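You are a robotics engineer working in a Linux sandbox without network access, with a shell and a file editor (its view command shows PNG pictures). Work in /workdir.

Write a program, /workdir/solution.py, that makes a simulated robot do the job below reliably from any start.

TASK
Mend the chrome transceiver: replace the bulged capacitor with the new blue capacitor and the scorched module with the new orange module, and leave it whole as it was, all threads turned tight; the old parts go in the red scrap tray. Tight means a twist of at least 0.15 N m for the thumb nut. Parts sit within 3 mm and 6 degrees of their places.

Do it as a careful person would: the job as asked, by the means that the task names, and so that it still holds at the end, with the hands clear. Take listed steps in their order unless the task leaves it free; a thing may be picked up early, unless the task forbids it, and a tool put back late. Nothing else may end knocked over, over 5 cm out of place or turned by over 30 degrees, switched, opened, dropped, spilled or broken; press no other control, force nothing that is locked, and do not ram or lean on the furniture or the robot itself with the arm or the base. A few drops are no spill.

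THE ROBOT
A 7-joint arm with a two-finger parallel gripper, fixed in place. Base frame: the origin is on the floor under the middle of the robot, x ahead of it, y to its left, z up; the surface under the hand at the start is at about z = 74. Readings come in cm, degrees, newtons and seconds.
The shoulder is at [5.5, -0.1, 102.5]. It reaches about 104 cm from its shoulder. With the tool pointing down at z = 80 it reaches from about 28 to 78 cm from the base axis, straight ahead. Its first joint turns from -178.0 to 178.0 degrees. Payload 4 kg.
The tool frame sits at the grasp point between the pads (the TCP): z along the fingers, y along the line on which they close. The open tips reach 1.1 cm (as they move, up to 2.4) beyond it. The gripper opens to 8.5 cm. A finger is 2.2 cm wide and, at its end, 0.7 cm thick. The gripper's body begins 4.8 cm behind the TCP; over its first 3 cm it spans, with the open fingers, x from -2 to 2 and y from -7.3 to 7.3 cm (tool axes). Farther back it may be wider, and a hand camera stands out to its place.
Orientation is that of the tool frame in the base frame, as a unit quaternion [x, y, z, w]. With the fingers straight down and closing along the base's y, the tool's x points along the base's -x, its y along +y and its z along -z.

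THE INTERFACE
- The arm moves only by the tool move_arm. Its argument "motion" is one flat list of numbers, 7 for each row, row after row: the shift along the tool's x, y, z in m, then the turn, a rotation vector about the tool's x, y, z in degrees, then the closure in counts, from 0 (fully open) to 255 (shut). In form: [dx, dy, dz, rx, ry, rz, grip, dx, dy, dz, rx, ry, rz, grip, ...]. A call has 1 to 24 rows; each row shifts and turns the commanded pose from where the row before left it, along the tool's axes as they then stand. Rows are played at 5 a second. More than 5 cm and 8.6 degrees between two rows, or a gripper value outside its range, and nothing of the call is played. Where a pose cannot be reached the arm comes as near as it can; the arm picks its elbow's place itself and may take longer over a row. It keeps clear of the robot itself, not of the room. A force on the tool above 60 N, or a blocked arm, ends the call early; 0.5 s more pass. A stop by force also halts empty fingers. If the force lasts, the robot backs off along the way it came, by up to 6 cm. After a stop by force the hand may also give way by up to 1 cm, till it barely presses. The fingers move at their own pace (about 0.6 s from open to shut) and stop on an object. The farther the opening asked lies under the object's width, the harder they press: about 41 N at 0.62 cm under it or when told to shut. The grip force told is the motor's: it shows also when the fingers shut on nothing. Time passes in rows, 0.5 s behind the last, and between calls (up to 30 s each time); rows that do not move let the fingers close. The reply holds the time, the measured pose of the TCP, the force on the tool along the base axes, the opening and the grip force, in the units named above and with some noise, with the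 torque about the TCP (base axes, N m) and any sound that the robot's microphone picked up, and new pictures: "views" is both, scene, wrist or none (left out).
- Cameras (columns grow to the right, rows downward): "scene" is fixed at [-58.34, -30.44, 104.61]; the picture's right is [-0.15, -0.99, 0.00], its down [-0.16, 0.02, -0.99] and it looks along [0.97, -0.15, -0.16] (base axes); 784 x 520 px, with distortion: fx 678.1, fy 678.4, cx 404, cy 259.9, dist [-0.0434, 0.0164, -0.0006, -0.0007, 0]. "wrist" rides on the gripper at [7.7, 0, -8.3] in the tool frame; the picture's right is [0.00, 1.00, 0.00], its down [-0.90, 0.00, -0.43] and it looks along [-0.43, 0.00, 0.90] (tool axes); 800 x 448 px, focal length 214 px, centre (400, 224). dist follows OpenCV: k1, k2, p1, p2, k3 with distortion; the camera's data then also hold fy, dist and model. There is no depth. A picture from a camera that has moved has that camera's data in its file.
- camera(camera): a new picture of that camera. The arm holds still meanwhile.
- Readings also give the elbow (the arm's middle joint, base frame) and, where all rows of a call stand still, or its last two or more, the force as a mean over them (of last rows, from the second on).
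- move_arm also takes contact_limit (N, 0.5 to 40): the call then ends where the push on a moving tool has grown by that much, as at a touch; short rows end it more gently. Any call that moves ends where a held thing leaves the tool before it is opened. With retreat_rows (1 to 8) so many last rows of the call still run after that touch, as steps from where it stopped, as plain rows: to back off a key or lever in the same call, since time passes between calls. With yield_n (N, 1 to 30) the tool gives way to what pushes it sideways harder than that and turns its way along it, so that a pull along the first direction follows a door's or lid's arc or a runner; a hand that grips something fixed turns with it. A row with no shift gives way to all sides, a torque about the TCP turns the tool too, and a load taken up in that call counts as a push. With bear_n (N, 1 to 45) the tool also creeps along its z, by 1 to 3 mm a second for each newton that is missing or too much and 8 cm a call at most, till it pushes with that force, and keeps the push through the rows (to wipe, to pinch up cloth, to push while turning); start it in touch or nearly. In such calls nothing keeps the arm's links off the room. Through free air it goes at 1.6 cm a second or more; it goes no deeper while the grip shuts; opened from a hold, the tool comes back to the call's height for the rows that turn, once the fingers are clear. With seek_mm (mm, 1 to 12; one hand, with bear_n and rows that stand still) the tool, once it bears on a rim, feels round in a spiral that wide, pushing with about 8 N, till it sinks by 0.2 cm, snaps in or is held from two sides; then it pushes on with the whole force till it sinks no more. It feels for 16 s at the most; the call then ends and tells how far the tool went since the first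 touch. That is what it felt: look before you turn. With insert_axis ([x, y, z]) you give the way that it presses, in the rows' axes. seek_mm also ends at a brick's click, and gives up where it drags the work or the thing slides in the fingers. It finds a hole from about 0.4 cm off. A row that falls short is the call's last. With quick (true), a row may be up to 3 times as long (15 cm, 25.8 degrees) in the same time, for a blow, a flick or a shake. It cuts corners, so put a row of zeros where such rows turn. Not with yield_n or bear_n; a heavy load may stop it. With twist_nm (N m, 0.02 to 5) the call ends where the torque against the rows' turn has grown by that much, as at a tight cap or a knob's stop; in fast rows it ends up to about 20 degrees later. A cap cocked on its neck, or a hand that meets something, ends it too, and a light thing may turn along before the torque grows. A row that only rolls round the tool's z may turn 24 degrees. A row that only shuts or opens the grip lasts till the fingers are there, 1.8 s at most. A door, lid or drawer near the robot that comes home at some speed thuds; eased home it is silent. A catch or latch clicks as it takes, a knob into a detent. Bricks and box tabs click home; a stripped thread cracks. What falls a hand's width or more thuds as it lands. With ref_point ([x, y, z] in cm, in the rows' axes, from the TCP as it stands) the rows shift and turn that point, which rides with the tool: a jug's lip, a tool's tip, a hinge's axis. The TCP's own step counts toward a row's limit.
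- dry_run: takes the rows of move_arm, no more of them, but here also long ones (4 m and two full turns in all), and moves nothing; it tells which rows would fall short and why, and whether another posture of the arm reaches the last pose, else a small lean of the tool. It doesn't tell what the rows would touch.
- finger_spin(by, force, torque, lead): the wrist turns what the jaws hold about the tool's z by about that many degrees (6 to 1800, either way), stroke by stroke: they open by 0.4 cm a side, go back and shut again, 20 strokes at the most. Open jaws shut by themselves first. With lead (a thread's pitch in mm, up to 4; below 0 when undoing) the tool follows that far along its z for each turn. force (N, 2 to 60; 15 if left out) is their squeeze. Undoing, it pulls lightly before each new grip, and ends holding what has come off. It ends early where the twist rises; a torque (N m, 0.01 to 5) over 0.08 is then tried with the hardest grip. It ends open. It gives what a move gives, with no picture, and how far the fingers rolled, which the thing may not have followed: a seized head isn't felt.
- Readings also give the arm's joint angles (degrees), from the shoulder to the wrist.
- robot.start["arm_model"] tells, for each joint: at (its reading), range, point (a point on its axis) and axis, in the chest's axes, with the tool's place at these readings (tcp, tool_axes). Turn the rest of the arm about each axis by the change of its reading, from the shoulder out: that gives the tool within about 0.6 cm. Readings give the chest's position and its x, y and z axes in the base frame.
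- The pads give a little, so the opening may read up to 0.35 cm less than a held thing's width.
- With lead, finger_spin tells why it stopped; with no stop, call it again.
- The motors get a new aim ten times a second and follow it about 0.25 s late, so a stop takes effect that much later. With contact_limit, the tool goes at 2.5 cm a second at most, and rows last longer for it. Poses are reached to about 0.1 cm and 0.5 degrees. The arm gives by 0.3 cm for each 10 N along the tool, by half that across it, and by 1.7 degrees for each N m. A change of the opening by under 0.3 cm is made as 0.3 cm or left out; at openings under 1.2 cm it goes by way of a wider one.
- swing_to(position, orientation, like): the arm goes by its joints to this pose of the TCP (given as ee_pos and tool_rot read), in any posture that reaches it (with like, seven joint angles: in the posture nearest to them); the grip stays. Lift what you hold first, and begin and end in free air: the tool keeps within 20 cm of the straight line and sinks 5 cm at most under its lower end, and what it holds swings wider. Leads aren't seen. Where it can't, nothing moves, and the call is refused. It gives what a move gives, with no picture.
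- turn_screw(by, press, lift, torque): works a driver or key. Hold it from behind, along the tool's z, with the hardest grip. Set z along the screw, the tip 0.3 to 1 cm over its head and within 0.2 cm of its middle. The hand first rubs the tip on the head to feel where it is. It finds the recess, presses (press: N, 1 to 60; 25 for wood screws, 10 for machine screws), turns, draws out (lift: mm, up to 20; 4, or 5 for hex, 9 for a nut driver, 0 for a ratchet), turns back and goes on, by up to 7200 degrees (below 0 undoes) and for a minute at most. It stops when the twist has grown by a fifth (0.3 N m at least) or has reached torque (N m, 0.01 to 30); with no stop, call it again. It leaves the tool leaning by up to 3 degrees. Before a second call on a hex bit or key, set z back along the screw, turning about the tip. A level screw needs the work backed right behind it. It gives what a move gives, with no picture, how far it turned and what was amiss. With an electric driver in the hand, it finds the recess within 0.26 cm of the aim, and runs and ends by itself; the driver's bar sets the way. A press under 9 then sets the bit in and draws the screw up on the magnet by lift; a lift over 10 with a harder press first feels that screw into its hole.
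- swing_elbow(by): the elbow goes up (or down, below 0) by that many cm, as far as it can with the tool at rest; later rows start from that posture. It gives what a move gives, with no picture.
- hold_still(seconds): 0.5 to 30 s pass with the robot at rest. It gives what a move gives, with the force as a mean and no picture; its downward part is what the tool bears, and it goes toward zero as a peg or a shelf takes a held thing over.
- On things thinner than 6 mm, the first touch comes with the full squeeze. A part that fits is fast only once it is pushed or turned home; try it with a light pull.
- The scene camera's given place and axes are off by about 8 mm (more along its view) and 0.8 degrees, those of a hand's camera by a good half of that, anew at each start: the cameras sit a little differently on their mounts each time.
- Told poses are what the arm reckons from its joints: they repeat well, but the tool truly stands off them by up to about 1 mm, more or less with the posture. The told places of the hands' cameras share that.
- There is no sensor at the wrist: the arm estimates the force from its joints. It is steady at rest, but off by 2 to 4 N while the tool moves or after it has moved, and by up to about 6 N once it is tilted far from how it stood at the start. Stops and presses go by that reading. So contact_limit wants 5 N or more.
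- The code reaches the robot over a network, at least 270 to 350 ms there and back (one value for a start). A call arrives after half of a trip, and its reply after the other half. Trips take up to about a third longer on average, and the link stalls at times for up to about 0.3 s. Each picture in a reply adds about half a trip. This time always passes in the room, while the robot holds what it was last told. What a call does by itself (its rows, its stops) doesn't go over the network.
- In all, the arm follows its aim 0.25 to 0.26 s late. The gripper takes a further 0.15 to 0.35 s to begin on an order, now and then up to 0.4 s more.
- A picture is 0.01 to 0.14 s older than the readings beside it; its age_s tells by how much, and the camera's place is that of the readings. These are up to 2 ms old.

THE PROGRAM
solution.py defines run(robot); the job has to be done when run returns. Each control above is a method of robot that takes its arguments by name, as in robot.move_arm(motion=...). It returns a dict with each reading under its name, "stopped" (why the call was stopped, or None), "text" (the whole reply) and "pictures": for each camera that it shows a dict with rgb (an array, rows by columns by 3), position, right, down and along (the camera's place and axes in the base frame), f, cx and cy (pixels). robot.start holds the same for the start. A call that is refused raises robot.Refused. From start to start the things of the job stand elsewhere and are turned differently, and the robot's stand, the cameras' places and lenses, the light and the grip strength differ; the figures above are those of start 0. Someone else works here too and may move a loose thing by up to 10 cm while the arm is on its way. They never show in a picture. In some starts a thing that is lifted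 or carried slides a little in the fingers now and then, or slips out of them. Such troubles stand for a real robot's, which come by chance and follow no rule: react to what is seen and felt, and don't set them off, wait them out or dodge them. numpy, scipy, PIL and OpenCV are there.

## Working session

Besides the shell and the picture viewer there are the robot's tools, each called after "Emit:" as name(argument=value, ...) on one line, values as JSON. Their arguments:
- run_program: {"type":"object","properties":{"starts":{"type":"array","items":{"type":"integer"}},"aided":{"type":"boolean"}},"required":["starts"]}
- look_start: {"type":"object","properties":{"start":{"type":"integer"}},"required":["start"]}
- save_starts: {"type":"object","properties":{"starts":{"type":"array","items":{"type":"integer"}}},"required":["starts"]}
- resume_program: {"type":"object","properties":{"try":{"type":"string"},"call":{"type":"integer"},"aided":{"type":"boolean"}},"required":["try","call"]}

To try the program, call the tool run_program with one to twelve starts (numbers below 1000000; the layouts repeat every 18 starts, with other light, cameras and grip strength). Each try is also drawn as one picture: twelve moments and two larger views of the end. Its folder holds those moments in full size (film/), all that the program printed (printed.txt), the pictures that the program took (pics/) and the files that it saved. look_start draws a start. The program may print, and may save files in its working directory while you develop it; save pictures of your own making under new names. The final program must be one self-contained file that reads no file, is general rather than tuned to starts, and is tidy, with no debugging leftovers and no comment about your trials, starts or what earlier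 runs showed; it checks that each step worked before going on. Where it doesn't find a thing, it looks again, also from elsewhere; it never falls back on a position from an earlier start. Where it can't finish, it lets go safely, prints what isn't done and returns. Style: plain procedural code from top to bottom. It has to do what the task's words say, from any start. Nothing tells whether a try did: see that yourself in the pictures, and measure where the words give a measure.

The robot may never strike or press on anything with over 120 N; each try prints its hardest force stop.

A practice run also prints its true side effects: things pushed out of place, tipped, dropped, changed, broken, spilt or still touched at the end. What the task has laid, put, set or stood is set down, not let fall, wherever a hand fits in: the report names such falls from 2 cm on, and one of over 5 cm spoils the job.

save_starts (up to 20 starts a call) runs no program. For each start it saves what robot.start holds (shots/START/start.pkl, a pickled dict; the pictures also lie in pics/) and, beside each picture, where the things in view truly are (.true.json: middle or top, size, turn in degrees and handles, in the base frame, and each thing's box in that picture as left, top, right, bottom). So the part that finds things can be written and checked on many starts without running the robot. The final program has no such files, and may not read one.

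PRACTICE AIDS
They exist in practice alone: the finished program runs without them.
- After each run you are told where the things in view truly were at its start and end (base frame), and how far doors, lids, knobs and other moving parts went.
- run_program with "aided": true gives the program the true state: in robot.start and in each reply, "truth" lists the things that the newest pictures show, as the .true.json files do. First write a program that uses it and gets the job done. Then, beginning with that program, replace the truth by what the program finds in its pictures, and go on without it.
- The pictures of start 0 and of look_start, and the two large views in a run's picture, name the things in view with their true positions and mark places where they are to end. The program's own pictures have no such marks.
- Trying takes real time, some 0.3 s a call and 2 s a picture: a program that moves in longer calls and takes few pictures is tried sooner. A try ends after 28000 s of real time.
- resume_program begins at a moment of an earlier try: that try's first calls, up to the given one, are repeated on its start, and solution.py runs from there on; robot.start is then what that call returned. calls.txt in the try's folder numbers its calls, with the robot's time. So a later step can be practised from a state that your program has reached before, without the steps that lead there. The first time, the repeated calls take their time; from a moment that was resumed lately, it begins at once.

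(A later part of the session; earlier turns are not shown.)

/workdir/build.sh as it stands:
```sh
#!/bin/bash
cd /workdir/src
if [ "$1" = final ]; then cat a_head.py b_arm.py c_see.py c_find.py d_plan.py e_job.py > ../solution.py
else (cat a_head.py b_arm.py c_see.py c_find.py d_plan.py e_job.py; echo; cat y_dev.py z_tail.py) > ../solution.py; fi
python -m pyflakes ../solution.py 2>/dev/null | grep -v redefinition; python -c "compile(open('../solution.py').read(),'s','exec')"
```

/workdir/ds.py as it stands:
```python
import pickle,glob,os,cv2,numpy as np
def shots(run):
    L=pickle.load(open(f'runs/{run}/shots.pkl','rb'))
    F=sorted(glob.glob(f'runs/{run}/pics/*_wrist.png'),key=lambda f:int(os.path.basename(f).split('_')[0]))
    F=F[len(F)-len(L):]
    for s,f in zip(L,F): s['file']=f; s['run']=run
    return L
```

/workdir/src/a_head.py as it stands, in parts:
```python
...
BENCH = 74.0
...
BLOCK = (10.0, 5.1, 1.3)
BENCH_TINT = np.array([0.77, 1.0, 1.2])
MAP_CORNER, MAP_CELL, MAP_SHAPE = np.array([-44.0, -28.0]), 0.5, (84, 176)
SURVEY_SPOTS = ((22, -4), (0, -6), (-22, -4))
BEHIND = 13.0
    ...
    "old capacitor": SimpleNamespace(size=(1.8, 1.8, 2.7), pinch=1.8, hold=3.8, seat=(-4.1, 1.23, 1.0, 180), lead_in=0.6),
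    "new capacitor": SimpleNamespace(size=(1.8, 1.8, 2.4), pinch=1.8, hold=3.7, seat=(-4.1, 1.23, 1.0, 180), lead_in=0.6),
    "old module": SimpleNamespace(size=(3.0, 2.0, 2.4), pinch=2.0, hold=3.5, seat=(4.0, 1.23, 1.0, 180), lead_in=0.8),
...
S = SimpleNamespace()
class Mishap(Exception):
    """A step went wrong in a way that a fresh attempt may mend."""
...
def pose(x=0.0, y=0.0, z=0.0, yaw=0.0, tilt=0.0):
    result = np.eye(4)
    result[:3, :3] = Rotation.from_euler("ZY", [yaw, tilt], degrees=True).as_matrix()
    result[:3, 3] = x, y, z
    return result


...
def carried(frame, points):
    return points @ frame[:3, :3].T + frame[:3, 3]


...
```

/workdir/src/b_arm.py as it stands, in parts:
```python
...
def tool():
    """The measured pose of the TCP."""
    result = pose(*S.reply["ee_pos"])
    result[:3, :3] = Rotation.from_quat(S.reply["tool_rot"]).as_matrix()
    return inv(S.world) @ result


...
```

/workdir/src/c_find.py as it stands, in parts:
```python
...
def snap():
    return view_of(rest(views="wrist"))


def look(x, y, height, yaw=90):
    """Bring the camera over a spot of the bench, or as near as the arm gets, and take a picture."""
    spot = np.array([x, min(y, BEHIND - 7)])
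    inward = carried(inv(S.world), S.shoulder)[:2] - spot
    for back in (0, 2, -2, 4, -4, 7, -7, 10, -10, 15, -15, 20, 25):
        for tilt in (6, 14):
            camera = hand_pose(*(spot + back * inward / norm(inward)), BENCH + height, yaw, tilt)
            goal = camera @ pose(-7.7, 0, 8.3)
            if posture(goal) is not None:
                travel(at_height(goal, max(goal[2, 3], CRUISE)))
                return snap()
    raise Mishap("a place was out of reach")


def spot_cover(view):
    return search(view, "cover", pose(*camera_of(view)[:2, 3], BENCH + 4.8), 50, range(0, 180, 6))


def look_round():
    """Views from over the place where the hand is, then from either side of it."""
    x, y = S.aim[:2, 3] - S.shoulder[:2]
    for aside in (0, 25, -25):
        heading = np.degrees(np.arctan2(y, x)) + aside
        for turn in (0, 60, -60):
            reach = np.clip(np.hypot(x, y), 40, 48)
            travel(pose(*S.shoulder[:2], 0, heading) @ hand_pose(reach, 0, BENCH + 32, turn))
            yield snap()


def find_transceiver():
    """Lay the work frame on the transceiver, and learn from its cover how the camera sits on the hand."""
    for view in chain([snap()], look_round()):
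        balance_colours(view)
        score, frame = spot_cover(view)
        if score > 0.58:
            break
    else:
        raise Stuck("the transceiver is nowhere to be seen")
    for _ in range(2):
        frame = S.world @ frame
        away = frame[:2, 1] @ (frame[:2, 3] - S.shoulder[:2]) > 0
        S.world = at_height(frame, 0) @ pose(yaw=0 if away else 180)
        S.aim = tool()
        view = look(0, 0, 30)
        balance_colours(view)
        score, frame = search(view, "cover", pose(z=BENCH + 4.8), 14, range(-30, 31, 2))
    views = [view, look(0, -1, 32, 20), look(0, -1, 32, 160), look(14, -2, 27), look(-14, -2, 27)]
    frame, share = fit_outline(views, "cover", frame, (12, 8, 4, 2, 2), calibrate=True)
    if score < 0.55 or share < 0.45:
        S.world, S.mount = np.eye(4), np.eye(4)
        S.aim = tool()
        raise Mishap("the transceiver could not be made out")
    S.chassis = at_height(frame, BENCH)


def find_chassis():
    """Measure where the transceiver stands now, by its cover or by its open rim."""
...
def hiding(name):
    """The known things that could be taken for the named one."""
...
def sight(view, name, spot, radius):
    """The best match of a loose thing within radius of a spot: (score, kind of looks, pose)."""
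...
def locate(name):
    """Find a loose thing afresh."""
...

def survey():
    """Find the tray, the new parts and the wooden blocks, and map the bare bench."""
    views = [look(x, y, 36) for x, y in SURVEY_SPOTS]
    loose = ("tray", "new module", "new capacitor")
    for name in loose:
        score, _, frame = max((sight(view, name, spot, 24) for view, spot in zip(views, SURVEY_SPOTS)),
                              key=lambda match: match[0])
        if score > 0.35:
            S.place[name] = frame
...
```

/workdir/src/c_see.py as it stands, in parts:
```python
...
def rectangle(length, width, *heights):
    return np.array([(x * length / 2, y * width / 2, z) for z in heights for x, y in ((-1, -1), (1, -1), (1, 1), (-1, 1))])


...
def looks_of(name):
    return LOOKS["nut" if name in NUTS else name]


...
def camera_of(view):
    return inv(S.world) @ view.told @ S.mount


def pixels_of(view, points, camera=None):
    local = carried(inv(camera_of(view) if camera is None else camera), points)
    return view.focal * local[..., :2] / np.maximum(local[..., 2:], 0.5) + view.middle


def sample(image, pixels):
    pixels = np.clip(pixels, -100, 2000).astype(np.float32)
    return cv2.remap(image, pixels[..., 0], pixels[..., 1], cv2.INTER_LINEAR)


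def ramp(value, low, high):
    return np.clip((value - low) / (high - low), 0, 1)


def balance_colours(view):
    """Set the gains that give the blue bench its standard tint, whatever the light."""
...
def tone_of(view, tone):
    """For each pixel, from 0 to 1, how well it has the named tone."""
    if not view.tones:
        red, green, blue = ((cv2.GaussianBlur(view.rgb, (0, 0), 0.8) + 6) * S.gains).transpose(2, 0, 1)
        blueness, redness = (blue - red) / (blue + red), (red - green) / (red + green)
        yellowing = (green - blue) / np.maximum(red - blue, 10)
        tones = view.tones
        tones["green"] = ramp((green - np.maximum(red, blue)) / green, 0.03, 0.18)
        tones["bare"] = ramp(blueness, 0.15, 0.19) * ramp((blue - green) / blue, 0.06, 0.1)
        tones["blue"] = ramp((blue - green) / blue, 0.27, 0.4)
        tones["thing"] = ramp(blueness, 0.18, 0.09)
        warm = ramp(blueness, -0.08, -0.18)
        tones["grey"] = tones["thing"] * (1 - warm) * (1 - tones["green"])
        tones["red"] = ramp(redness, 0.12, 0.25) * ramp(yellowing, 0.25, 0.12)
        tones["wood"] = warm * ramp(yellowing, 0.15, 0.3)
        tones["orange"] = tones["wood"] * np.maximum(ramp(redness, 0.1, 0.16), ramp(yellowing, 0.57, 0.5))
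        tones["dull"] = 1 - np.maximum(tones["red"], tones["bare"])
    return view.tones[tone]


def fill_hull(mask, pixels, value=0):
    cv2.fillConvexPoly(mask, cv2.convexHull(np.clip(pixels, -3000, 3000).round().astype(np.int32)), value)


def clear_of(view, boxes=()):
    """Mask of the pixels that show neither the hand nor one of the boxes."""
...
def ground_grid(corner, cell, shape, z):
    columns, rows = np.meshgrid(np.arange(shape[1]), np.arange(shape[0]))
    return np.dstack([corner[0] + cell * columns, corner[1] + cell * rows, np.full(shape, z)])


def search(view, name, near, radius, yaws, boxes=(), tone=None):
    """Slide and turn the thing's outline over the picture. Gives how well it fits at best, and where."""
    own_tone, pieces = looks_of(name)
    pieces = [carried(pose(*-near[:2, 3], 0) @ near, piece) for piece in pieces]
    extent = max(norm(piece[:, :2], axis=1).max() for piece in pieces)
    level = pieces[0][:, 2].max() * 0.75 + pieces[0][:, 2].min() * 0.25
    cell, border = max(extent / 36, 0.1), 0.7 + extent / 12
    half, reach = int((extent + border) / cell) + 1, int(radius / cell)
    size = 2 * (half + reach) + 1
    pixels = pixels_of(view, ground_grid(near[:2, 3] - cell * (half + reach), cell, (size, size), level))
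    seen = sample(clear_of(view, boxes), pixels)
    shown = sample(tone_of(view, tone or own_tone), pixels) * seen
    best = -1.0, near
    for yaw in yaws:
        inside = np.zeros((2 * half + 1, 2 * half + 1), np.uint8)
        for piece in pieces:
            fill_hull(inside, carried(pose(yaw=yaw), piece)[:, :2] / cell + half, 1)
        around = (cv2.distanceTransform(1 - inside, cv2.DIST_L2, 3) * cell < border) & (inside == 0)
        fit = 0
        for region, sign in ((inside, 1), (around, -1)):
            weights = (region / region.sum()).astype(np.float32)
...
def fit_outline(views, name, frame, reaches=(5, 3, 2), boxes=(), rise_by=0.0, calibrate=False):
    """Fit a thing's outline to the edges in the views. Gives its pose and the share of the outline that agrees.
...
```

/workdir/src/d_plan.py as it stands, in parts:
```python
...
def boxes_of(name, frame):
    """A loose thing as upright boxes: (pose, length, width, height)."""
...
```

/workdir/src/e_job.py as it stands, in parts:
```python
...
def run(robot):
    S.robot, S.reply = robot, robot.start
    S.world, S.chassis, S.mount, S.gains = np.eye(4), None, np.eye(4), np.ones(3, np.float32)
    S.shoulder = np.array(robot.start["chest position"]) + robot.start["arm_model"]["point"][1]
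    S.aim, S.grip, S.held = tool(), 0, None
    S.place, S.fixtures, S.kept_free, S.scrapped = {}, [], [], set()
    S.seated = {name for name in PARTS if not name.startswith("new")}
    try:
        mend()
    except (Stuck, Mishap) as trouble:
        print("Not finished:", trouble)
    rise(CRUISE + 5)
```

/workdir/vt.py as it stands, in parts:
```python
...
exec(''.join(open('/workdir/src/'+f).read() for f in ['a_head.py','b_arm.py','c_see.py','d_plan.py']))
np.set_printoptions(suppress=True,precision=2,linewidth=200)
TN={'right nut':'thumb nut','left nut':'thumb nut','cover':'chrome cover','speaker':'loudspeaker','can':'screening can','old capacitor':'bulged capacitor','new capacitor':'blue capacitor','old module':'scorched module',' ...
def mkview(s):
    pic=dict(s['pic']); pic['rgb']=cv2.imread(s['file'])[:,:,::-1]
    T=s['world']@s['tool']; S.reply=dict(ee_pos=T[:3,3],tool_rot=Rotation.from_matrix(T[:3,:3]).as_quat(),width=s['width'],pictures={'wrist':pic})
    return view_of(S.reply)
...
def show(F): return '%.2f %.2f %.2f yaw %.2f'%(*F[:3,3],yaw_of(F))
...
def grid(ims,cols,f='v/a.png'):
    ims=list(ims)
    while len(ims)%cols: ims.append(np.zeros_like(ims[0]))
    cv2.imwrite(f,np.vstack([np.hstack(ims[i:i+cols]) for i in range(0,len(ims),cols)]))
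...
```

```bash
cd /workdir; cat >> vt.py <<'E'
exec(open('/workdir/src/c_find.py').read())
def load(s):
    for k,x in s['state'].items(): setattr(S,k,x)
    S.world=s['world']; return mkview(s)
def tonepic(v,tone,box,scale=3):
    x0,y0,x1,y1=box
    a=(255*np.clip(v.rgb*S.gains/255,0,1)**0.8).astype(np.uint8)[y0:y1,x0:x1,::-1]; t=np.repeat((255*tone_of(v,tone))[y0:y1,x0:x1,None],3,2).astype(np.uint8)
    return [cv2.resize(i,None,fx=scale,fy=scale,interpolation=cv2.INTER_CUBIC) for i in (a,t)]
E
python - <<'E'
from vt import *
L=shots('016_start6'); ims=[]
for s in [s for s in L if s['tag'].startswith('survey')][:2]:
    v=load(s); c=pixels_of(v,np.array([14.,-12,75.5])).astype(int)
    p=tonepic(v,'orange',(c[0]-60,c[1]-45,c[0]+60,c[1]+45)); m=clear_of(v,hiding('new module'))[c[1]-45:c[1]+45,c[0]-60:c[0]+60]
    p[1][...,2]=np.maximum(p[1][...,2],cv2.resize((1-m)*120,None,fx=3,fy=3)).astype(np.uint8); ims+=p
grid(ims,4)
E
```

```text
(no output)
```

View /workdir/v/a.png

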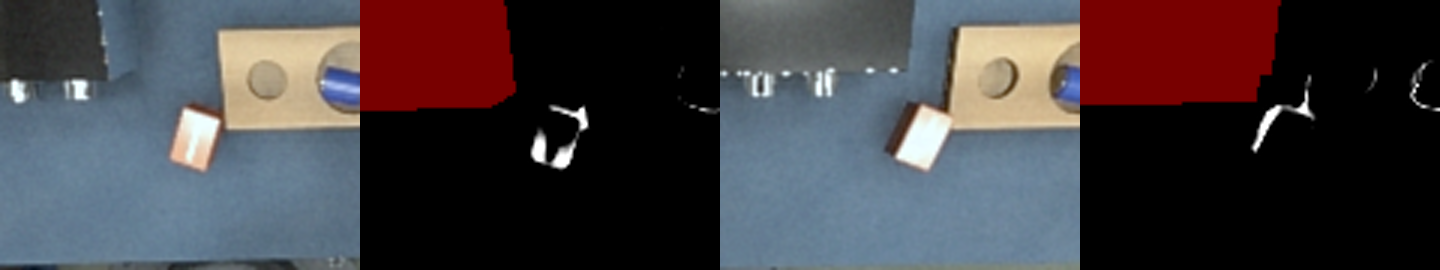

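```bash
cd /workdir; python - <<'E'
s=open('src/c_see.py').read()
s=s.replace('''        tones["orange"] = tones["wood"] * np.maximum(ramp(redness, 0.1, 0.16), ramp(yellowing, 0.57, 0.5))
''','''        orange = tones["wood"] * np.maximum(ramp(redness, 0.1, 0.16), ramp(yellowing, 0.57, 0.5))
        glare = ramp(np.minimum(red, blue) / np.average(blue, weights=tones["bare"] + 1e-6), 1.0, 1.2)
        tones["orange"] = np.maximum(orange, glare * cv2.dilate(orange, np.ones((25, 25))))
''')
s=s.replace('''    pixels = pixels_of(view, ground_grid(near[:2, 3] - cell * (half + reach), cell, (size, size), level))
    seen = sample(clear_of(view, boxes), pixels)
    shown = sample(tone_of(view, tone or own_tone), pixels) * seen
''','''    corner = near[:2, 3] - cell * (half + reach)
    pixels = pixels_of(view, ground_grid(corner, cell, (size, size), level))
    seen = sample(clear_of(view, boxes), pixels)
    shown = sample(tone_of(view, tone), pixels) * seen
    if S.bench is not None:
        over_bench = np.zeros_like(shown)
        fill_hull(over_bench, (S.bench - corner) / cell, 1)
        shown *= over_bench
''').replace('def search(view, name, near, radius, yaws, boxes=(), tone=None):','def search(view, name, near, radius, yaws, boxes=()):').replace('own_tone, pieces = looks_of(name)','tone, pieces = looks_of(name)')
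open('src/c_see.py','w').write(s)
s=open('src/c_find.py').read()
s=s.replace("spot = np.array([x, min(y, BEHIND - 7)])","spot = np.clip([x, y], *LOOKOUT)")
s=s.replace('''    for view in chain([snap()], look_round()):
        balance_colours(view)
        score, frame = spot_cover(view)
        if score > 0.58:
''','''    S.world, S.mount = np.eye(4), np.eye(4)
    S.aim = tool()
    for view in chain([snap()], look_round()):
        balance_colours(view)
        score, frame = search(view, "cover", pose(*camera_of(view)[:2, 3], BENCH + 4.8), 50, range(0, 180, 5))
        if score > 0.65:
''').replace('''        S.world, S.mount = np.eye(4), np.eye(4)
        S.aim = tool()
        raise Mishap("the transceiver''','''        raise Mishap("the transceiver''')
a=s.index('def spot_cover'); b=s.index('def look_round'); s=s[:a]+s[b:]
a=s.index('def survey():')
s=s[:a]+'''def map_bench(views):
    """Map the bare bench top, and take its outline: nothing is looked for beyond that."""
    grid = ground_grid(MAP_CORNER, MAP_CELL, MAP_SHAPE, BENCH)
    bare = np.zeros(MAP_SHAPE, np.uint8)
    for view in views:
        bare |= sample(tone_of(view, "bare") * clear_of(view, hiding("tray")), pixels_of(view, grid)) > 0.5
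    S.bare = cv2.medianBlur(bare, 3)
    wide = cv2.morphologyEx(S.bare, cv2.MORPH_OPEN, np.ones((11, 11)), borderValue=0)
    S.bench = cv2.convexHull(grid[cv2.erode(wide, np.ones((3, 3))) > 0][:, :2].astype(np.float32))[:, 0]


def survey():
    """Map the bench, and find the tray, the new parts and the wooden blocks on it."""
    views = [look(x, y, 36) for x, y in SURVEY_SPOTS]
    map_bench(views)
    for name in ("tray", "new module", "new capacitor"):
        score, _, frame = max((sight(view, name, spot, 24) for view, spot in zip(views, SURVEY_SPOTS)),
                              key=lambda match: match[0])
        if score > 0.45:
            S.place[name] = frame
            for box, length, width, _ in boxes_of(name, frame):
                corners = carried(box, rectangle(length + 1.5, width + 1.5, 0))
                fill_hull(S.bare, (corners[:, :2] - MAP_CORNER) / MAP_CELL, 1)
    S.fixtures = []
    for view, spot in zip(views, SURVEY_SPOTS):
        for _ in range(2):
            boxes = hiding("block") + S.fixtures
            score, frame = search(view, "block", pose(*spot, BENCH), 22, range(0, 180, 6), boxes)
            if score > 0.6:
                S.fixtures.append((fit_outline(views, "block", frame, boxes=boxes)[0], *BLOCK))
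    locate("tray")
    locate("new module")


'''
open('src/c_find.py','w').write(s)
s=open('src/a_head.py').read()
s=s.replace('''np.array([-44.0, -28.0]), 0.5, (84, 176)''','''np.array([-44.0, -28.0]), 0.5, (88, 176)''').replace('SURVEY_SPOTS = ((22, -4), (0, -6), (-22, -4))','SURVEY_SPOTS = ((22, -2), (0, -6), (-22, -2))\nLOOKOUT = ((-37, -27), (42, 6))')
open('src/a_head.py','w').write(s)
s=open('src/e_job.py').read()
s=s.replace("    S.place, S.fixtures,","    S.bench = None\n    S.place, S.fixtures,")
open('src/e_job.py','w').write(s)
s=open('vt.py').read().replace("np.set_printoptions","S.bench=None\nnp.set_printoptions"); open('vt.py','w').write(s)
E
python - <<'E'
from vt import *
ims=[]
for r in ('016_start3','016_start6','016_start13'):
    L=shots(r); SV=[s for s in L if s['tag'].startswith('survey')][:3]; V=[load(s) for s in SV]; S.place={}; S.bench=None
    map_bench(V)
    for n in ('new module','new capacitor'):
        print(r,n,[('%.2f'%m[0],m[1][:3],show(m[2])) for m in (sight(v,n,sp,24) for v,sp in zip(V,((22,-4),(0,-6),(-22,-4))))])
    im=np.repeat(S.bare[...,None]*200,3,2); cv2.polylines(im,[((S.bench-MAP_CORNER)/MAP_CELL).round().astype(np.int32)],True,(0,0,255)); ims.append(cv2.resize(im[::-1],None,fx=3,fy=3,interpolation=0))
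grid(ims,3)
E
```

```text
016_start3 new module [('0.84', 'new', '19.20 -15.40 74.00 yaw 20.00'), ('0.74', 'new', '19.20 -15.30 74.00 yaw 15.00'), ('0.00', 'new', '-35.30 -28.00 74.00 yaw -0.00')]
016_start3 new capacitor [('0.33', 'new', '25.20 -10.70 74.00 yaw -0.00'), ('0.88', 'lyi', '-18.40 -0.90 74.90 yaw 30.00'), ('0.73', 'lyi', '-18.50 -0.90 74.90 yaw 30.00')]
016_start6 new module [('0.84', 'new', '14.80 -11.90 74.00 yaw 70.00'), ('0.75', 'new', '14.90 -11.90 74.00 yaw 75.00'), ('0.01', 'new', '-26.90 -21.10 74.00 yaw 40.00')]
016_start6 new capacitor [('0.53', 'lyi', '24.00 -9.70 74.90 yaw 160.00'), ('0.75', 'lyi', '21.90 -9.30 74.90 yaw -0.00'), ('0.33', 'new', '-23.60 -19.70 74.00 yaw -0.00')]
016_start13 new module [('0.83', 'new', '25.40 -15.60 74.00 yaw 15.00'), ('0.45', 'new', '24.00 -15.50 74.00 yaw 165.00'), ('0.00', 'new', '-33.90 -28.00 74.00 yaw -0.00')]
016_start13 new capacitor [('0.79', 'lyi', '29.50 -9.10 74.90 yaw 140.00'), ('0.31', 'new', '23.60 -11.40 74.00 yaw -0.00'), ('0.34', 'new', '-41.80 -18.20 74.00 yaw -0.00')]
```

View /workdir/v/a.png

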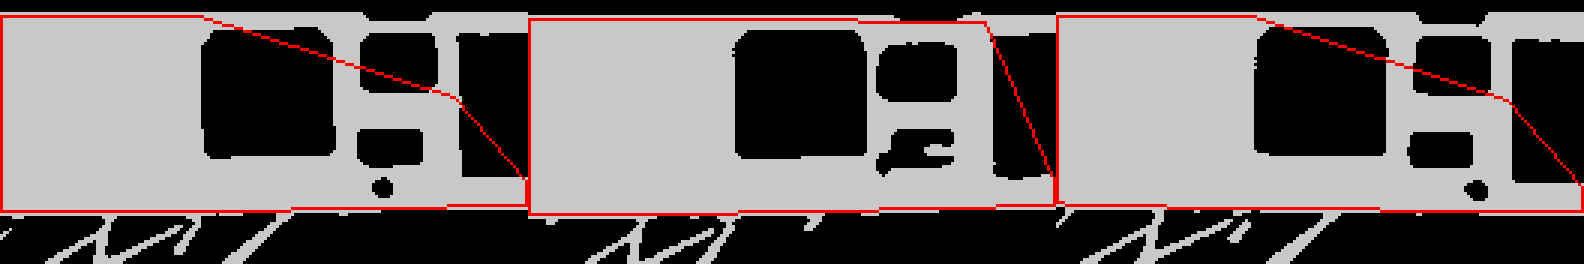

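```bash
cd /workdir; python - <<'E'
s=open('src/c_find.py').read()
s=s.replace('''    S.bench = cv2.convexHull(grid[cv2.erode(wide, np.ones((3, 3))) > 0][:, :2].astype(np.float32))[:, 0]
''','''    points = grid[cv2.erode(wide, np.ones((3, 3))) > 0][:, :2]
    S.bench = cv2.convexHull(np.vstack([points, points * (1, 0) + (0, BEHIND + 5)]).astype(np.float32))[:, 0]
''')
open('src/c_find.py','w').write(s)
E
./build.sh
```

```text
(no output)
```

Emit:
run_program(starts=[1,2,3,4,5,6,7,8,9,10,11,12], aided=true)

```text
start 1: the program ran to its end; ended at 1833 s after 538 calls; force stops 0; side effects: none; picture: runs/017_start1/film.png
truly, at the start (base frame, cm): chrome cover middle [43.0, -35.9, 81.0], turned -135.0 degrees; blue capacitor middle [31.4, -25.6, 74.9], turned -136.0 degrees; orange module middle [13.5, -47.5, 75.2], turned 123.0 degrees; thumb nut middle [49.2, -29.7, 81.4], turned -135.0 degrees; thumb nut middle [36.8, -42.1, 81.4], turned -135.0 degrees; red scrap tray top [30.6, -49.9, 74.4], turned -148.0 degrees; red scrap tray middle [30.6, -49.9, 75.1], turned -148.0 degrees; short bubble sheet middle [14.0, -61.4, 74.2], its own corners [[10.5, -47.9, 74.2], [0.6, -57.8, 74.2], [17.5, -74.8, 74.2], [27.4, -64.9, 74.2]], 100% lying open
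truly, at the end (base frame, cm): chrome cover middle [43.0, -36.0, 81.0], turned -135.0 degrees; thumb nut middle [49.2, -29.7, 81.4], turned -124.0 degrees; thumb nut middle [36.8, -42.1, 81.4], turned -123.0 degrees; bulged capacitor middle [29.5, -50.7, 75.7], turned 123.0 degrees; scorched module middle [32.7, -48.4, 75.6], turned -148.0 degrees; red scrap tray top [30.6, -49.9, 74.4], turned -148.0 degrees; transceiver chassis middle [42.5, -35.4, 77.7], turned -135.0 degrees; red scrap tray middle [30.6, -49.9, 75.1], turned -148.0 degrees; transceiver leaflet middle [63.0, -49.5, 87.3], turned -139.0 degrees; short bubble sheet middle [14.0, -61.4, 74.2], its own corners [[10.5, -47.9, 74.2], [0.6, -57.8, 74.2], [17.5, -74.8, 74.2], [27.4, -64.9, 74.2]], 100% lying open
the new module does not snap in: trying again
the cover slipped out of the fingers: trying again
the right nut does not go in: trying again
sim 1833.0 real 1969 cpu 39

start 2: the program ran to its end; ended at 2010 s after 625 calls; force stops 0; side effects: none; picture: runs/017_start2/film.png
truly, at the start (base frame, cm): chrome cover middle [43.0, -50.1, 81.0], turned -135.0 degrees; blue capacitor middle [25.1, -61.0, 74.9], turned -43.0 degrees; orange module middle [27.8, -45.1, 75.2], turned 149.0 degrees; thumb nut middle [49.2, -43.9, 81.4], turned -135.0 degrees; thumb nut middle [36.8, -56.3, 81.4], turned -135.0 degrees; red scrap tray top [31.0, -68.5, 74.4], turned -135.0 degrees; transceiver chassis middle [42.5, -49.6, 77.7], turned -135.0 degrees; red scrap tray middle [31.0, -68.5, 75.1], turned -135.0 degrees
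truly, at the end (base frame, cm): chrome cover middle [43.0, -50.1, 81.0], turned -135.0 degrees; thumb nut middle [49.2, -43.8, 81.4], turned 64.0 degrees; thumb nut middle [36.8, -56.3, 81.4], turned -8.0 degrees; bulged capacitor middle [31.9, -67.5, 75.7], turned 135.0 degrees; scorched module middle [29.2, -70.5, 75.6], turned 75.0 degrees; red scrap tray top [31.0, -68.5, 74.4], turned -135.0 degrees; transceiver chassis middle [42.5, -49.6, 77.7], turned -135.0 degrees; red scrap tray middle [31.0, -68.5, 75.1], turned -135.0 degrees; transceiver leaflet middle [67.9, -65.1, 87.3], turned -138.0 degrees; short bubble sheet middle [14.0, -75.5, 74.2], its own corners [[10.5, -62.1, 74.2], [0.6, -72.0, 74.2], [17.5, -89.0, 74.2], [27.4, -79.1, 74.2]], 100% lying open
the fingers did not get the new capacitor: trying again
the right nut does not go in: trying again
the right nut does not go in: trying again
the right nut does not go in: trying again
sim 2009.7 real 2123 cpu 41

start 3: the program ran to its end; ended at 154 s after 48 calls; force stops 0; side effects: none; picture: runs/017_start3/film.png
truly, at the start (base frame, cm): chrome cover middle [43.0, -50.1, 81.0], turned -135.0 degrees; blue capacitor middle [55.6, -37.7, 74.9], turned -105.0 degrees; orange module middle [18.8, -52.2, 75.2], turned -111.0 degrees; thumb nut middle [49.2, -43.9, 81.4], turned -135.0 degrees; thumb nut middle [36.8, -56.3, 81.4], turned -135.0 degrees
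truly, at the end (base frame, cm): chrome cover middle [43.0, -50.1, 81.0], turned -135.0 degrees; blue capacitor middle [55.6, -37.7, 74.9], turned -105.0 degrees; orange module middle [18.8, -52.2, 75.2], turned -111.0 degrees; thumb nut middle [49.2, -43.9, 81.4], turned -135.0 degrees; thumb nut middle [36.8, -56.3, 81.4], turned -135.0 degrees
the arm met something on its way: trying again
the arm met something on its way: trying again
the arm met something on its way: trying again
the arm met something on its way: trying again
the arm met something on its way: trying again
the arm met something on its way: trying again
Not finished: could not find transceiver 
sim 153.9 real 154 cpu 11

start 4: the program ran to its end; ended at 1680 s after 448 calls; force stops 0; side effects: none; picture: runs/017_start4/film.png
truly, at the start (base frame, cm): chrome cover middle [43.0, 50.1, 81.0], turned -45.0 degrees; blue capacitor middle [43.6, 28.6, 74.9], turned 81.0 degrees; orange module middle [59.0, 24.6, 75.2], turned 86.0 degrees; thumb nut middle [36.8, 56.3, 81.4], turned -45.0 degrees; thumb nut middle [49.2, 43.8, 81.4], turned -45.0 degrees; red scrap tray top [61.4, 38.0, 74.4], turned -45.0 degrees; short bubble sheet middle [68.4, 21.1, 74.2], its own corners [[55.0, 17.5, 74.2], [64.9, 7.6, 74.2], [81.9, 24.6, 74.2], [72.0, 34.5, 74.2]], 100% lying open; red scrap tray middle [61.4, 38.0, 75.1], turned -45.0 degrees
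truly, at the end (base frame, cm): chrome cover middle [43.0, 50.1, 81.0], turned -45.0 degrees; thumb nut middle [36.8, 56.3, 81.4], turned -40.0 degrees; thumb nut middle [49.2, 43.8, 81.4], turned 67.0 degrees; bulged capacitor middle [61.1, 38.2, 75.7], turned 75.0 degrees; scorched module middle [63.1, 36.1, 75.6], turned -45.0 degrees; red scrap tray top [61.4, 38.0, 74.4], turned -45.0 degrees; transceiver chassis middle [42.5, 49.6, 77.7], turned -45.0 degrees; red scrap tray middle [61.4, 38.0, 75.1], turned -45.0 degrees; transceiver leaflet middle [54.8, 76.0, 87.3], turned -33.0 degrees; short bubble sheet middle [68.4, 21.1, 74.2], its own corners [[55.0, 17.5, 74.2], [64.9, 7.6, 74.2], [81.9, 24.6, 74.2], [72.0, 34.5, 74.2]], 100% lying open
sim 1680.0 real 1778 cpu 35

start 5: the program ran to its end; ended at 260 s after 87 calls; force stops 0; side effects: none; picture: runs/017_start5/film.png
truly, at the start (base frame, cm): chrome cover middle [46.5, -53.6, 81.0], turned -135.0 degrees; blue capacitor middle [19.0, -59.5, 74.9], turned 116.0 degrees; orange module middle [35.5, -43.0, 75.2], turned -126.0 degrees; thumb nut middle [52.7, -47.4, 81.4], turned -135.0 degrees; thumb nut middle [40.3, -59.8, 81.4], turned -135.0 degrees; red scrap tray top [33.4, -67.7, 74.4], turned -170.0 degrees; transceiver chassis middle [46.1, -53.1, 77.7], turned -135.0 degrees; red scrap tray middle [33.4, -67.7, 75.1], turned -170.0 degrees
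truly, at the end (base frame, cm): chrome cover middle [46.5, -53.6, 81.0], turned -135.0 degrees; blue capacitor middle [31.7, -47.9, 75.2], turned 52.0 degrees; orange module middle [35.5, -43.0, 75.2], turned -126.0 degrees; thumb nut middle [52.7, -47.4, 81.4], turned -135.0 degrees; thumb nut middle [40.3, -59.8, 81.7], turned 15.0 degrees; red scrap tray top [33.4, -67.7, 74.4], turned -170.0 degrees; transceiver chassis middle [46.1, -53.1, 77.7], turned -135.0 degrees; red scrap tray middle [33.4, -67.7, 75.1], turned -170.0 degrees; transceiver leaflet middle [62.7, -80.9, 87.3], turned -140.0 degrees; short bubble sheet middle [17.5, -79.1, 74.2], its own corners [[14.0, -65.6, 74.2], [4.1, -75.5, 74.2], [21.1, -92.5, 74.2], [31.0, -82.6, 74.2]], 100% lying open
a place was out of reach: trying again
a place was out of reach: trying again
a place was out of reach: trying again
a place was out of reach: trying again
a place was out of reach: trying again
a place was out of reach: trying again
Not finished: could not lay aside right nut
sim 259.8 real 298 cpu 12

start 6: the program ran to its end; ended at 1729 s after 476 calls; force stops 0; side effects: none; picture: runs/017_start6/film.png
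truly, at the start (base frame, cm): chrome cover middle [43.0, -43.0, 81.0], turned -135.0 degrees; blue capacitor middle [21.0, -51.6, 75.4], turned 123.0 degrees; orange module middle [25.1, -44.1, 75.2], turned -66.0 degrees; thumb nut middle [49.2, -36.8, 81.4], turned -135.0 degrees; thumb nut middle [36.8, -49.2, 81.4], turned -135.0 degrees; red scrap tray top [31.3, -59.1, 74.4], turned -136.0 degrees; red scrap tray middle [31.3, -59.1, 75.1], turned -136.0 degrees; short bubble sheet middle [14.0, -68.4, 74.2], its own corners [[10.5, -55.0, 74.2], [0.6, -64.9, 74.2], [17.5, -81.9, 74.2], [27.4, -72.0, 74.2]], 100% lying open; transceiver chassis middle [42.5, -42.5, 77.7], turned -135.0 degrees
truly, at the end (base frame, cm): chrome cover middle [43.1, -43.0, 81.0], turned -135.0 degrees; thumb nut middle [49.2, -36.7, 81.4], turned 158.0 degrees; thumb nut middle [36.8, -49.2, 81.4], turned 39.0 degrees; bulged capacitor middle [29.1, -59.2, 75.7], turned 135.0 degrees; scorched module middle [32.9, -57.6, 75.6], turned 45.0 degrees; red scrap tray top [31.3, -59.1, 74.4], turned -136.0 degrees; transceiver chassis middle [42.5, -42.5, 77.7], turned -135.0 degrees; red scrap tray middle [31.3, -59.1, 75.1], turned -136.0 degrees; transceiver leaflet middle [67.4, -60.3, 87.3], turned -127.0 degrees; short bubble sheet middle [14.0, -68.4, 74.2], its own corners [[10.5, -55.0, 74.2], [0.6, -64.9, 74.2], [17.5, -81.9, 74.2], [27.4, -72.0, 74.2]], 100% lying open
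sim 1728.7 real 1837 cpu 37

start 7: the program ran to its end; ended at 1698 s after 430 calls; force stops 0; side effects: none; picture: runs/017_start7/film.png
truly, at the start (base frame, cm): chrome cover middle [39.4, -39.5, 81.0], turned -135.0 degrees; blue capacitor middle [12.2, -53.3, 74.9], turned 113.0 degrees; orange module middle [14.6, -42.1, 75.2], turned 99.0 degrees; thumb nut middle [45.7, -33.2, 81.4], turned -135.0 degrees; thumb nut middle [33.2, -45.7, 81.4], turned -135.0 degrees; red scrap tray top [24.8, -55.4, 74.4], turned 140.0 degrees; transceiver chassis middle [39.0, -39.0, 77.7], turned -135.0 degrees; red scrap tray middle [24.8, -55.4, 75.1], turned 140.0 degrees
truly, at the end (base frame, cm): chrome cover middle [39.5, -39.5, 81.0], turned -135.0 degrees; thumb nut middle [45.7, -33.2, 81.4], turned -121.0 degrees; thumb nut middle [33.2, -45.7, 81.4], turned 57.0 degrees; bulged capacitor middle [23.5, -54.2, 75.7], turned 50.0 degrees; scorched module middle [26.5, -57.0, 75.6], turned 139.0 degrees; red scrap tray top [24.8, -55.4, 74.4], turned 140.0 degrees; transceiver chassis middle [39.0, -39.0, 77.7], turned -135.0 degrees; red scrap tray middle [24.8, -55.4, 75.1], turned 140.0 degrees; transceiver leaflet middle [61.7, -49.2, 87.3], turned -144.0 degrees; short bubble sheet middle [10.5, -64.9, 74.2], its own corners [[6.9, -51.5, 74.2], [-3.0, -61.4, 74.2], [14.0, -78.4, 74.2], [23.9, -68.5, 74.2]], 100% lying open
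sim 1697.8 real 1896 cpu 35

start 8: the program ran to its end; ended at 130 s after 53 calls; force stops 0; side effects: rp capacitor is still touched; picture: runs/017_start8/film.png
truly, at the start (base frame, cm): chrome cover middle [50.1, -43.0, 81.0], turned -135.0 degrees; blue capacitor middle [25.3, -57.9, 74.9], turned -90.0 degrees; orange module middle [22.8, -48.2, 75.2], turned -84.0 degrees; thumb nut middle [56.3, -36.8, 81.4], turned -135.0 degrees; thumb nut middle [43.8, -49.2, 81.4], turned -135.0 degrees; red scrap tray top [39.9, -59.8, 74.4], turned 21.0 degrees; short bubble sheet middle [21.1, -68.5, 74.2], its own corners [[17.5, -55.0, 74.2], [7.6, -64.9, 74.2], [24.6, -81.9, 74.2], [34.5, -72.0, 74.2]], 100% lying open; red scrap tray middle [39.9, -59.8, 75.1], turned 21.0 degrees; transceiver chassis middle [49.6, -42.5, 77.7], turned -135.0 degrees
truly, at the end (base frame, cm): chrome cover middle [50.1, -43.0, 81.0], turned -135.0 degrees; blue capacitor middle [25.3, -57.9, 87.1], turned -179.0 degrees; orange module middle [22.8, -48.2, 75.2], turned -84.0 degrees; thumb nut middle [56.3, -36.8, 81.4], turned -135.0 degrees; thumb nut middle [43.8, -49.2, 81.4], turned -135.0 degrees; red scrap tray top [39.9, -59.8, 74.4], turned 21.0 degrees; short bubble sheet middle [21.1, -68.5, 74.2], its own corners [[17.5, -55.0, 74.2], [7.6, -64.9, 74.2], [24.6, -81.9, 74.2], [34.5, -72.0, 74.2]], 100% lying open; red scrap tray middle [39.9, -59.8, 75.1], turned 21.0 degrees; transceiver chassis middle [49.6, -42.5, 77.7], turned -135.0 degrees; transceiver leaflet middle [65.3, -66.0, 87.3], turned -129.0 degrees
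 joints],
         ~~~~~~~~~~~~~~~~^^^^^^^^^^^^^^^^^^^^^^^^^^^^^^^^^^^^^^^^^^^^^^^^^^^^^^^^^^^^^^^^^^^^^^^^^^
                          orientation=Rotation.from_matrix(target[:3, :3]).as_quat().tolist()))
                          ^^^^^^^^^^^^^^^^^^^^^^^^^^^^^^^^^^^^^^^^^^^^^^^^^^^^^^^^^^^^^^^^^^^^
  File "solution.py", line 1142, in g
    r=f(**kw); s.n+=1
    return self._answer()
           ~~~~~~~~~~~~^^
Refused: it found no way there; nothing moved

sim 129.6 real 141 cpu 13

start 9: the program ran to its end; ended at 1959 s after 537 calls; force stops 0; side effects: none; picture: runs/017_start9/film.png
truly, at the start (base frame, cm): chrome cover middle [46.5, -46.5, 81.0], turned -135.0 degrees; blue capacitor middle [26.3, -62.3, 74.9], turned -169.0 degrees; orange module middle [33.8, -37.5, 75.2], turned 141.0 degrees; thumb nut middle [52.7, -40.3, 81.4], turned -135.0 degrees; thumb nut middle [40.3, -52.8, 81.4], turned -135.0 degrees; red scrap tray top [36.8, -63.3, 74.4], turned 55.0 degrees; transceiver chassis middle [46.1, -46.1, 77.7], turned -135.0 degrees; red scrap tray middle [36.8, -63.3, 75.1], turned 55.0 degrees
truly, at the end (base frame, cm): chrome cover middle [46.5, -46.5, 81.0], turned -135.0 degrees; thumb nut middle [52.7, -40.3, 81.4], turned 157.0 degrees; thumb nut middle [40.2, -52.7, 81.4], turned -34.0 degrees; bulged capacitor middle [39.0, -64.2, 75.3], turned -6.0 degrees; scorched module middle [38.0, -61.3, 75.4], turned 170.0 degrees; red scrap tray top [36.8, -63.3, 74.4], turned 55.0 degrees; transceiver chassis middle [46.0, -46.1, 77.7], turned -135.0 degrees; red scrap tray middle [36.8, -63.3, 75.1], turned 55.0 degrees; transceiver leaflet middle [72.6, -54.9, 87.3], turned -131.0 degrees; short bubble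 sheet middle [17.5, -72.0, 74.2], its own corners [[14.0, -58.6, 74.2], [4.1, -68.4, 74.2], [21.1, -85.4, 74.2], [31.0, -75.5, 74.2]], 100% lying open
the new capacitor does not snap in: trying again
the new capacitor does not snap in: trying again
the new capacitor does not snap in: trying again
the new capacitor does not snap in: trying again
sim 1958.4 real 2081 cpu 38

start 10: the program ran to its end; ended at 1664 s after 430 calls; force stops 0; side effects: none; picture: runs/017_start10/film.png
truly, at the start (base frame, cm): chrome cover middle [46.5, -39.5, 81.0], turned -135.0 degrees; blue capacitor middle [15.5, -47.0, 74.9], turned 148.0 degrees; orange module middle [31.8, -48.4, 75.2], turned 90.0 degrees; thumb nut middle [52.7, -33.2, 81.4], turned -135.0 degrees; thumb nut middle [40.3, -45.7, 81.4], turned -135.0 degrees; red scrap tray top [34.5, -57.8, 74.4], turned -135.0 degrees; transceiver chassis middle [46.1, -39.0, 77.7], turned -135.0 degrees; red scrap tray middle [34.5, -57.8, 75.1], turned -135.0 degrees; short bubble sheet middle [17.5, -64.9, 74.2], its own corners [[14.0, -51.5, 74.2], [4.1, -61.4, 74.2], [21.1, -78.4, 74.2], [31.0, -68.5, 74.2]], 100% lying open; transceiver leaflet middle [70.5, -55.1, 87.3], turned -133.0 degrees
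truly, at the end (base frame, cm): chrome cover middle [46.6, -39.5, 81.0], turned -135.0 degrees; thumb nut middle [52.8, -33.2, 81.4], turned -136.0 degrees; thumb nut middle [40.3, -45.7, 81.4], turned 166.0 degrees; bulged capacitor middle [35.0, -57.6, 75.7], turned -15.0 degrees; scorched module middle [32.7, -59.6, 75.6], turned -135.0 degrees; red scrap tray top [34.5, -57.9, 74.4], turned -135.0 degrees; transceiver chassis middle [46.1, -39.0, 77.7], turned -135.0 degrees; red scrap tray middle [34.5, -57.9, 75.1], turned -135.0 degrees; transceiver leaflet middle [70.5, -55.1, 87.3], turned -133.0 degrees; short bubble sheet middle [17.5, -64.9, 74.2], its own corners [[14.0, -51.5, 74.2], [4.1, -61.4, 74.2], [21.1, -78.4, 74.2], [31.0, -68.5, 74.2]], 100% lying open
sim 1664.1 real 1743 cpu 35

start 11: the program ran to its end; ended at 746 s after 162 calls; force stops 0; side effects: rp speaker is still touched; picture: runs/017_start11/film.png
truly, at the start (base frame, cm): chrome cover middle [43.0, 50.1, 81.0], turned -45.0 degrees; blue capacitor middle [58.4, 25.5, 74.9], turned -75.0 degrees; orange module middle [38.7, 33.2, 75.2], turned 21.0 degrees; thumb nut middle [36.8, 56.3, 81.4], turned -45.0 degrees; thumb nut middle [49.2, 43.8, 81.4], turned -45.0 degrees; red scrap tray top [61.4, 38.0, 74.4], turned -45.0 degrees; transceiver chassis middle [42.5, 49.6, 77.7], turned -45.0 degrees
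truly, at the end (base frame, cm): loudspeaker middle [41.0, 53.8, 92.2], turned -45.0 degrees; chrome cover middle [22.2, 66.3, 76.2], turned -45.0 degrees; blue capacitor middle [27.0, 45.8, 75.2], turned 170.0 degrees; orange module middle [38.7, 33.2, 75.2], turned 21.0 degrees; screening can middle [46.7, 48.1, 76.5], turned -45.0 degrees; thumb nut middle [20.1, 50.0, 75.2], turned -45.0 degrees; thumb nut middle [32.2, 39.3, 75.2], turned 104.0 degrees; bulged capacitor middle [41.0, 53.7, 76.3], turned -45.0 degrees; red scrap tray top [61.4, 38.0, 74.4], turned -45.0 degrees; transceiver chassis middle [42.5, 49.6, 77.7], turned -45.0 degrees; transceiver leaflet middle [57.0, 73.6, 87.3], turned -34.0 degrees; red scrap tray middle [61.4, 38.0, 75.1], turned -45.0 degrees
Not finished: there is no free place for the speaker
sim 745.7 real 861 cpu 16

start 12: the program ran to its end; ended at 1057 s after 314 calls; force stops 0; side effects: rp scorched is still touched; picture: runs/017_start12/film.png
truly, at the start (base frame, cm): chrome cover middle [43.0, -50.1, 81.0], turned -135.0 degrees; blue capacitor middle [55.8, -39.5, 74.9], turned -115.0 degrees; orange module middle [21.4, -50.4, 75.2], turned 123.0 degrees; thumb nut middle [49.2, -43.9, 81.4], turned -135.0 degrees; thumb nut middle [36.8, -56.3, 81.4], turned -135.0 degrees; red scrap tray top [31.0, -65.1, 74.4], turned 26.0 degrees; short bubble sheet middle [14.0, -75.5, 74.2], its own corners [[10.5, -62.1, 74.2], [0.6, -72.0, 74.2], [17.5, -89.0, 74.2], [27.4, -79.1, 74.2]], 100% lying open; red scrap tray middle [31.0, -65.1, 75.1], turned 26.0 degrees
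truly, at the end (base frame, cm): loudspeaker middle [45.6, -30.6, 74.8], turned -135.0 degrees; chrome cover middle [64.1, -29.3, 76.2], turned 135.0 degrees; blue capacitor middle [46.7, -48.1, 76.2], turned -22.0 degrees; orange module middle [21.4, -50.4, 75.2], turned 123.0 degrees; screening can middle [37.2, -34.8, 75.5], turned -135.0 degrees; thumb nut middle [32.1, -39.8, 75.2], turned 75.0 degrees; thumb nut middle [53.5, -36.9, 75.2], turned -28.0 degrees; bulged capacitor middle [31.8, -63.6, 75.7], turned 116.0 degrees; scorched module middle [31.7, -63.6, 92.1], turned 116.0 degrees; red scrap tray top [31.1, -65.2, 74.4], turned 26.0 degrees; red scrap tray middle [31.1, -65.2, 75.1], turned 26.0 degrees; transceiver chassis middle [42.5, -49.6, 77.7], turned -135.0 degrees; transceiver leaflet middle [54.8, -76.1, 87.3], turned -133.0 degrees; short bubble sheet middle [14.0, -75.5, 74.2], its own corners [[10.5, -62.1, 74.2], [0.6, -72.0, 74.2], [17.5, -89.0, 74.2], [27.4, -79.1, 74.2]], 100% lying open
something is in the way of the old module: trying again
something is in the way of the old module: trying again
something is in the way of the old module: trying again
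something is in the way of the old module: trying again
something is in the way of the old module: trying again
something is in the way of the old module: trying again
Not finished: could not discard old module
sim 1056.9 real 1268 cpu 34
```

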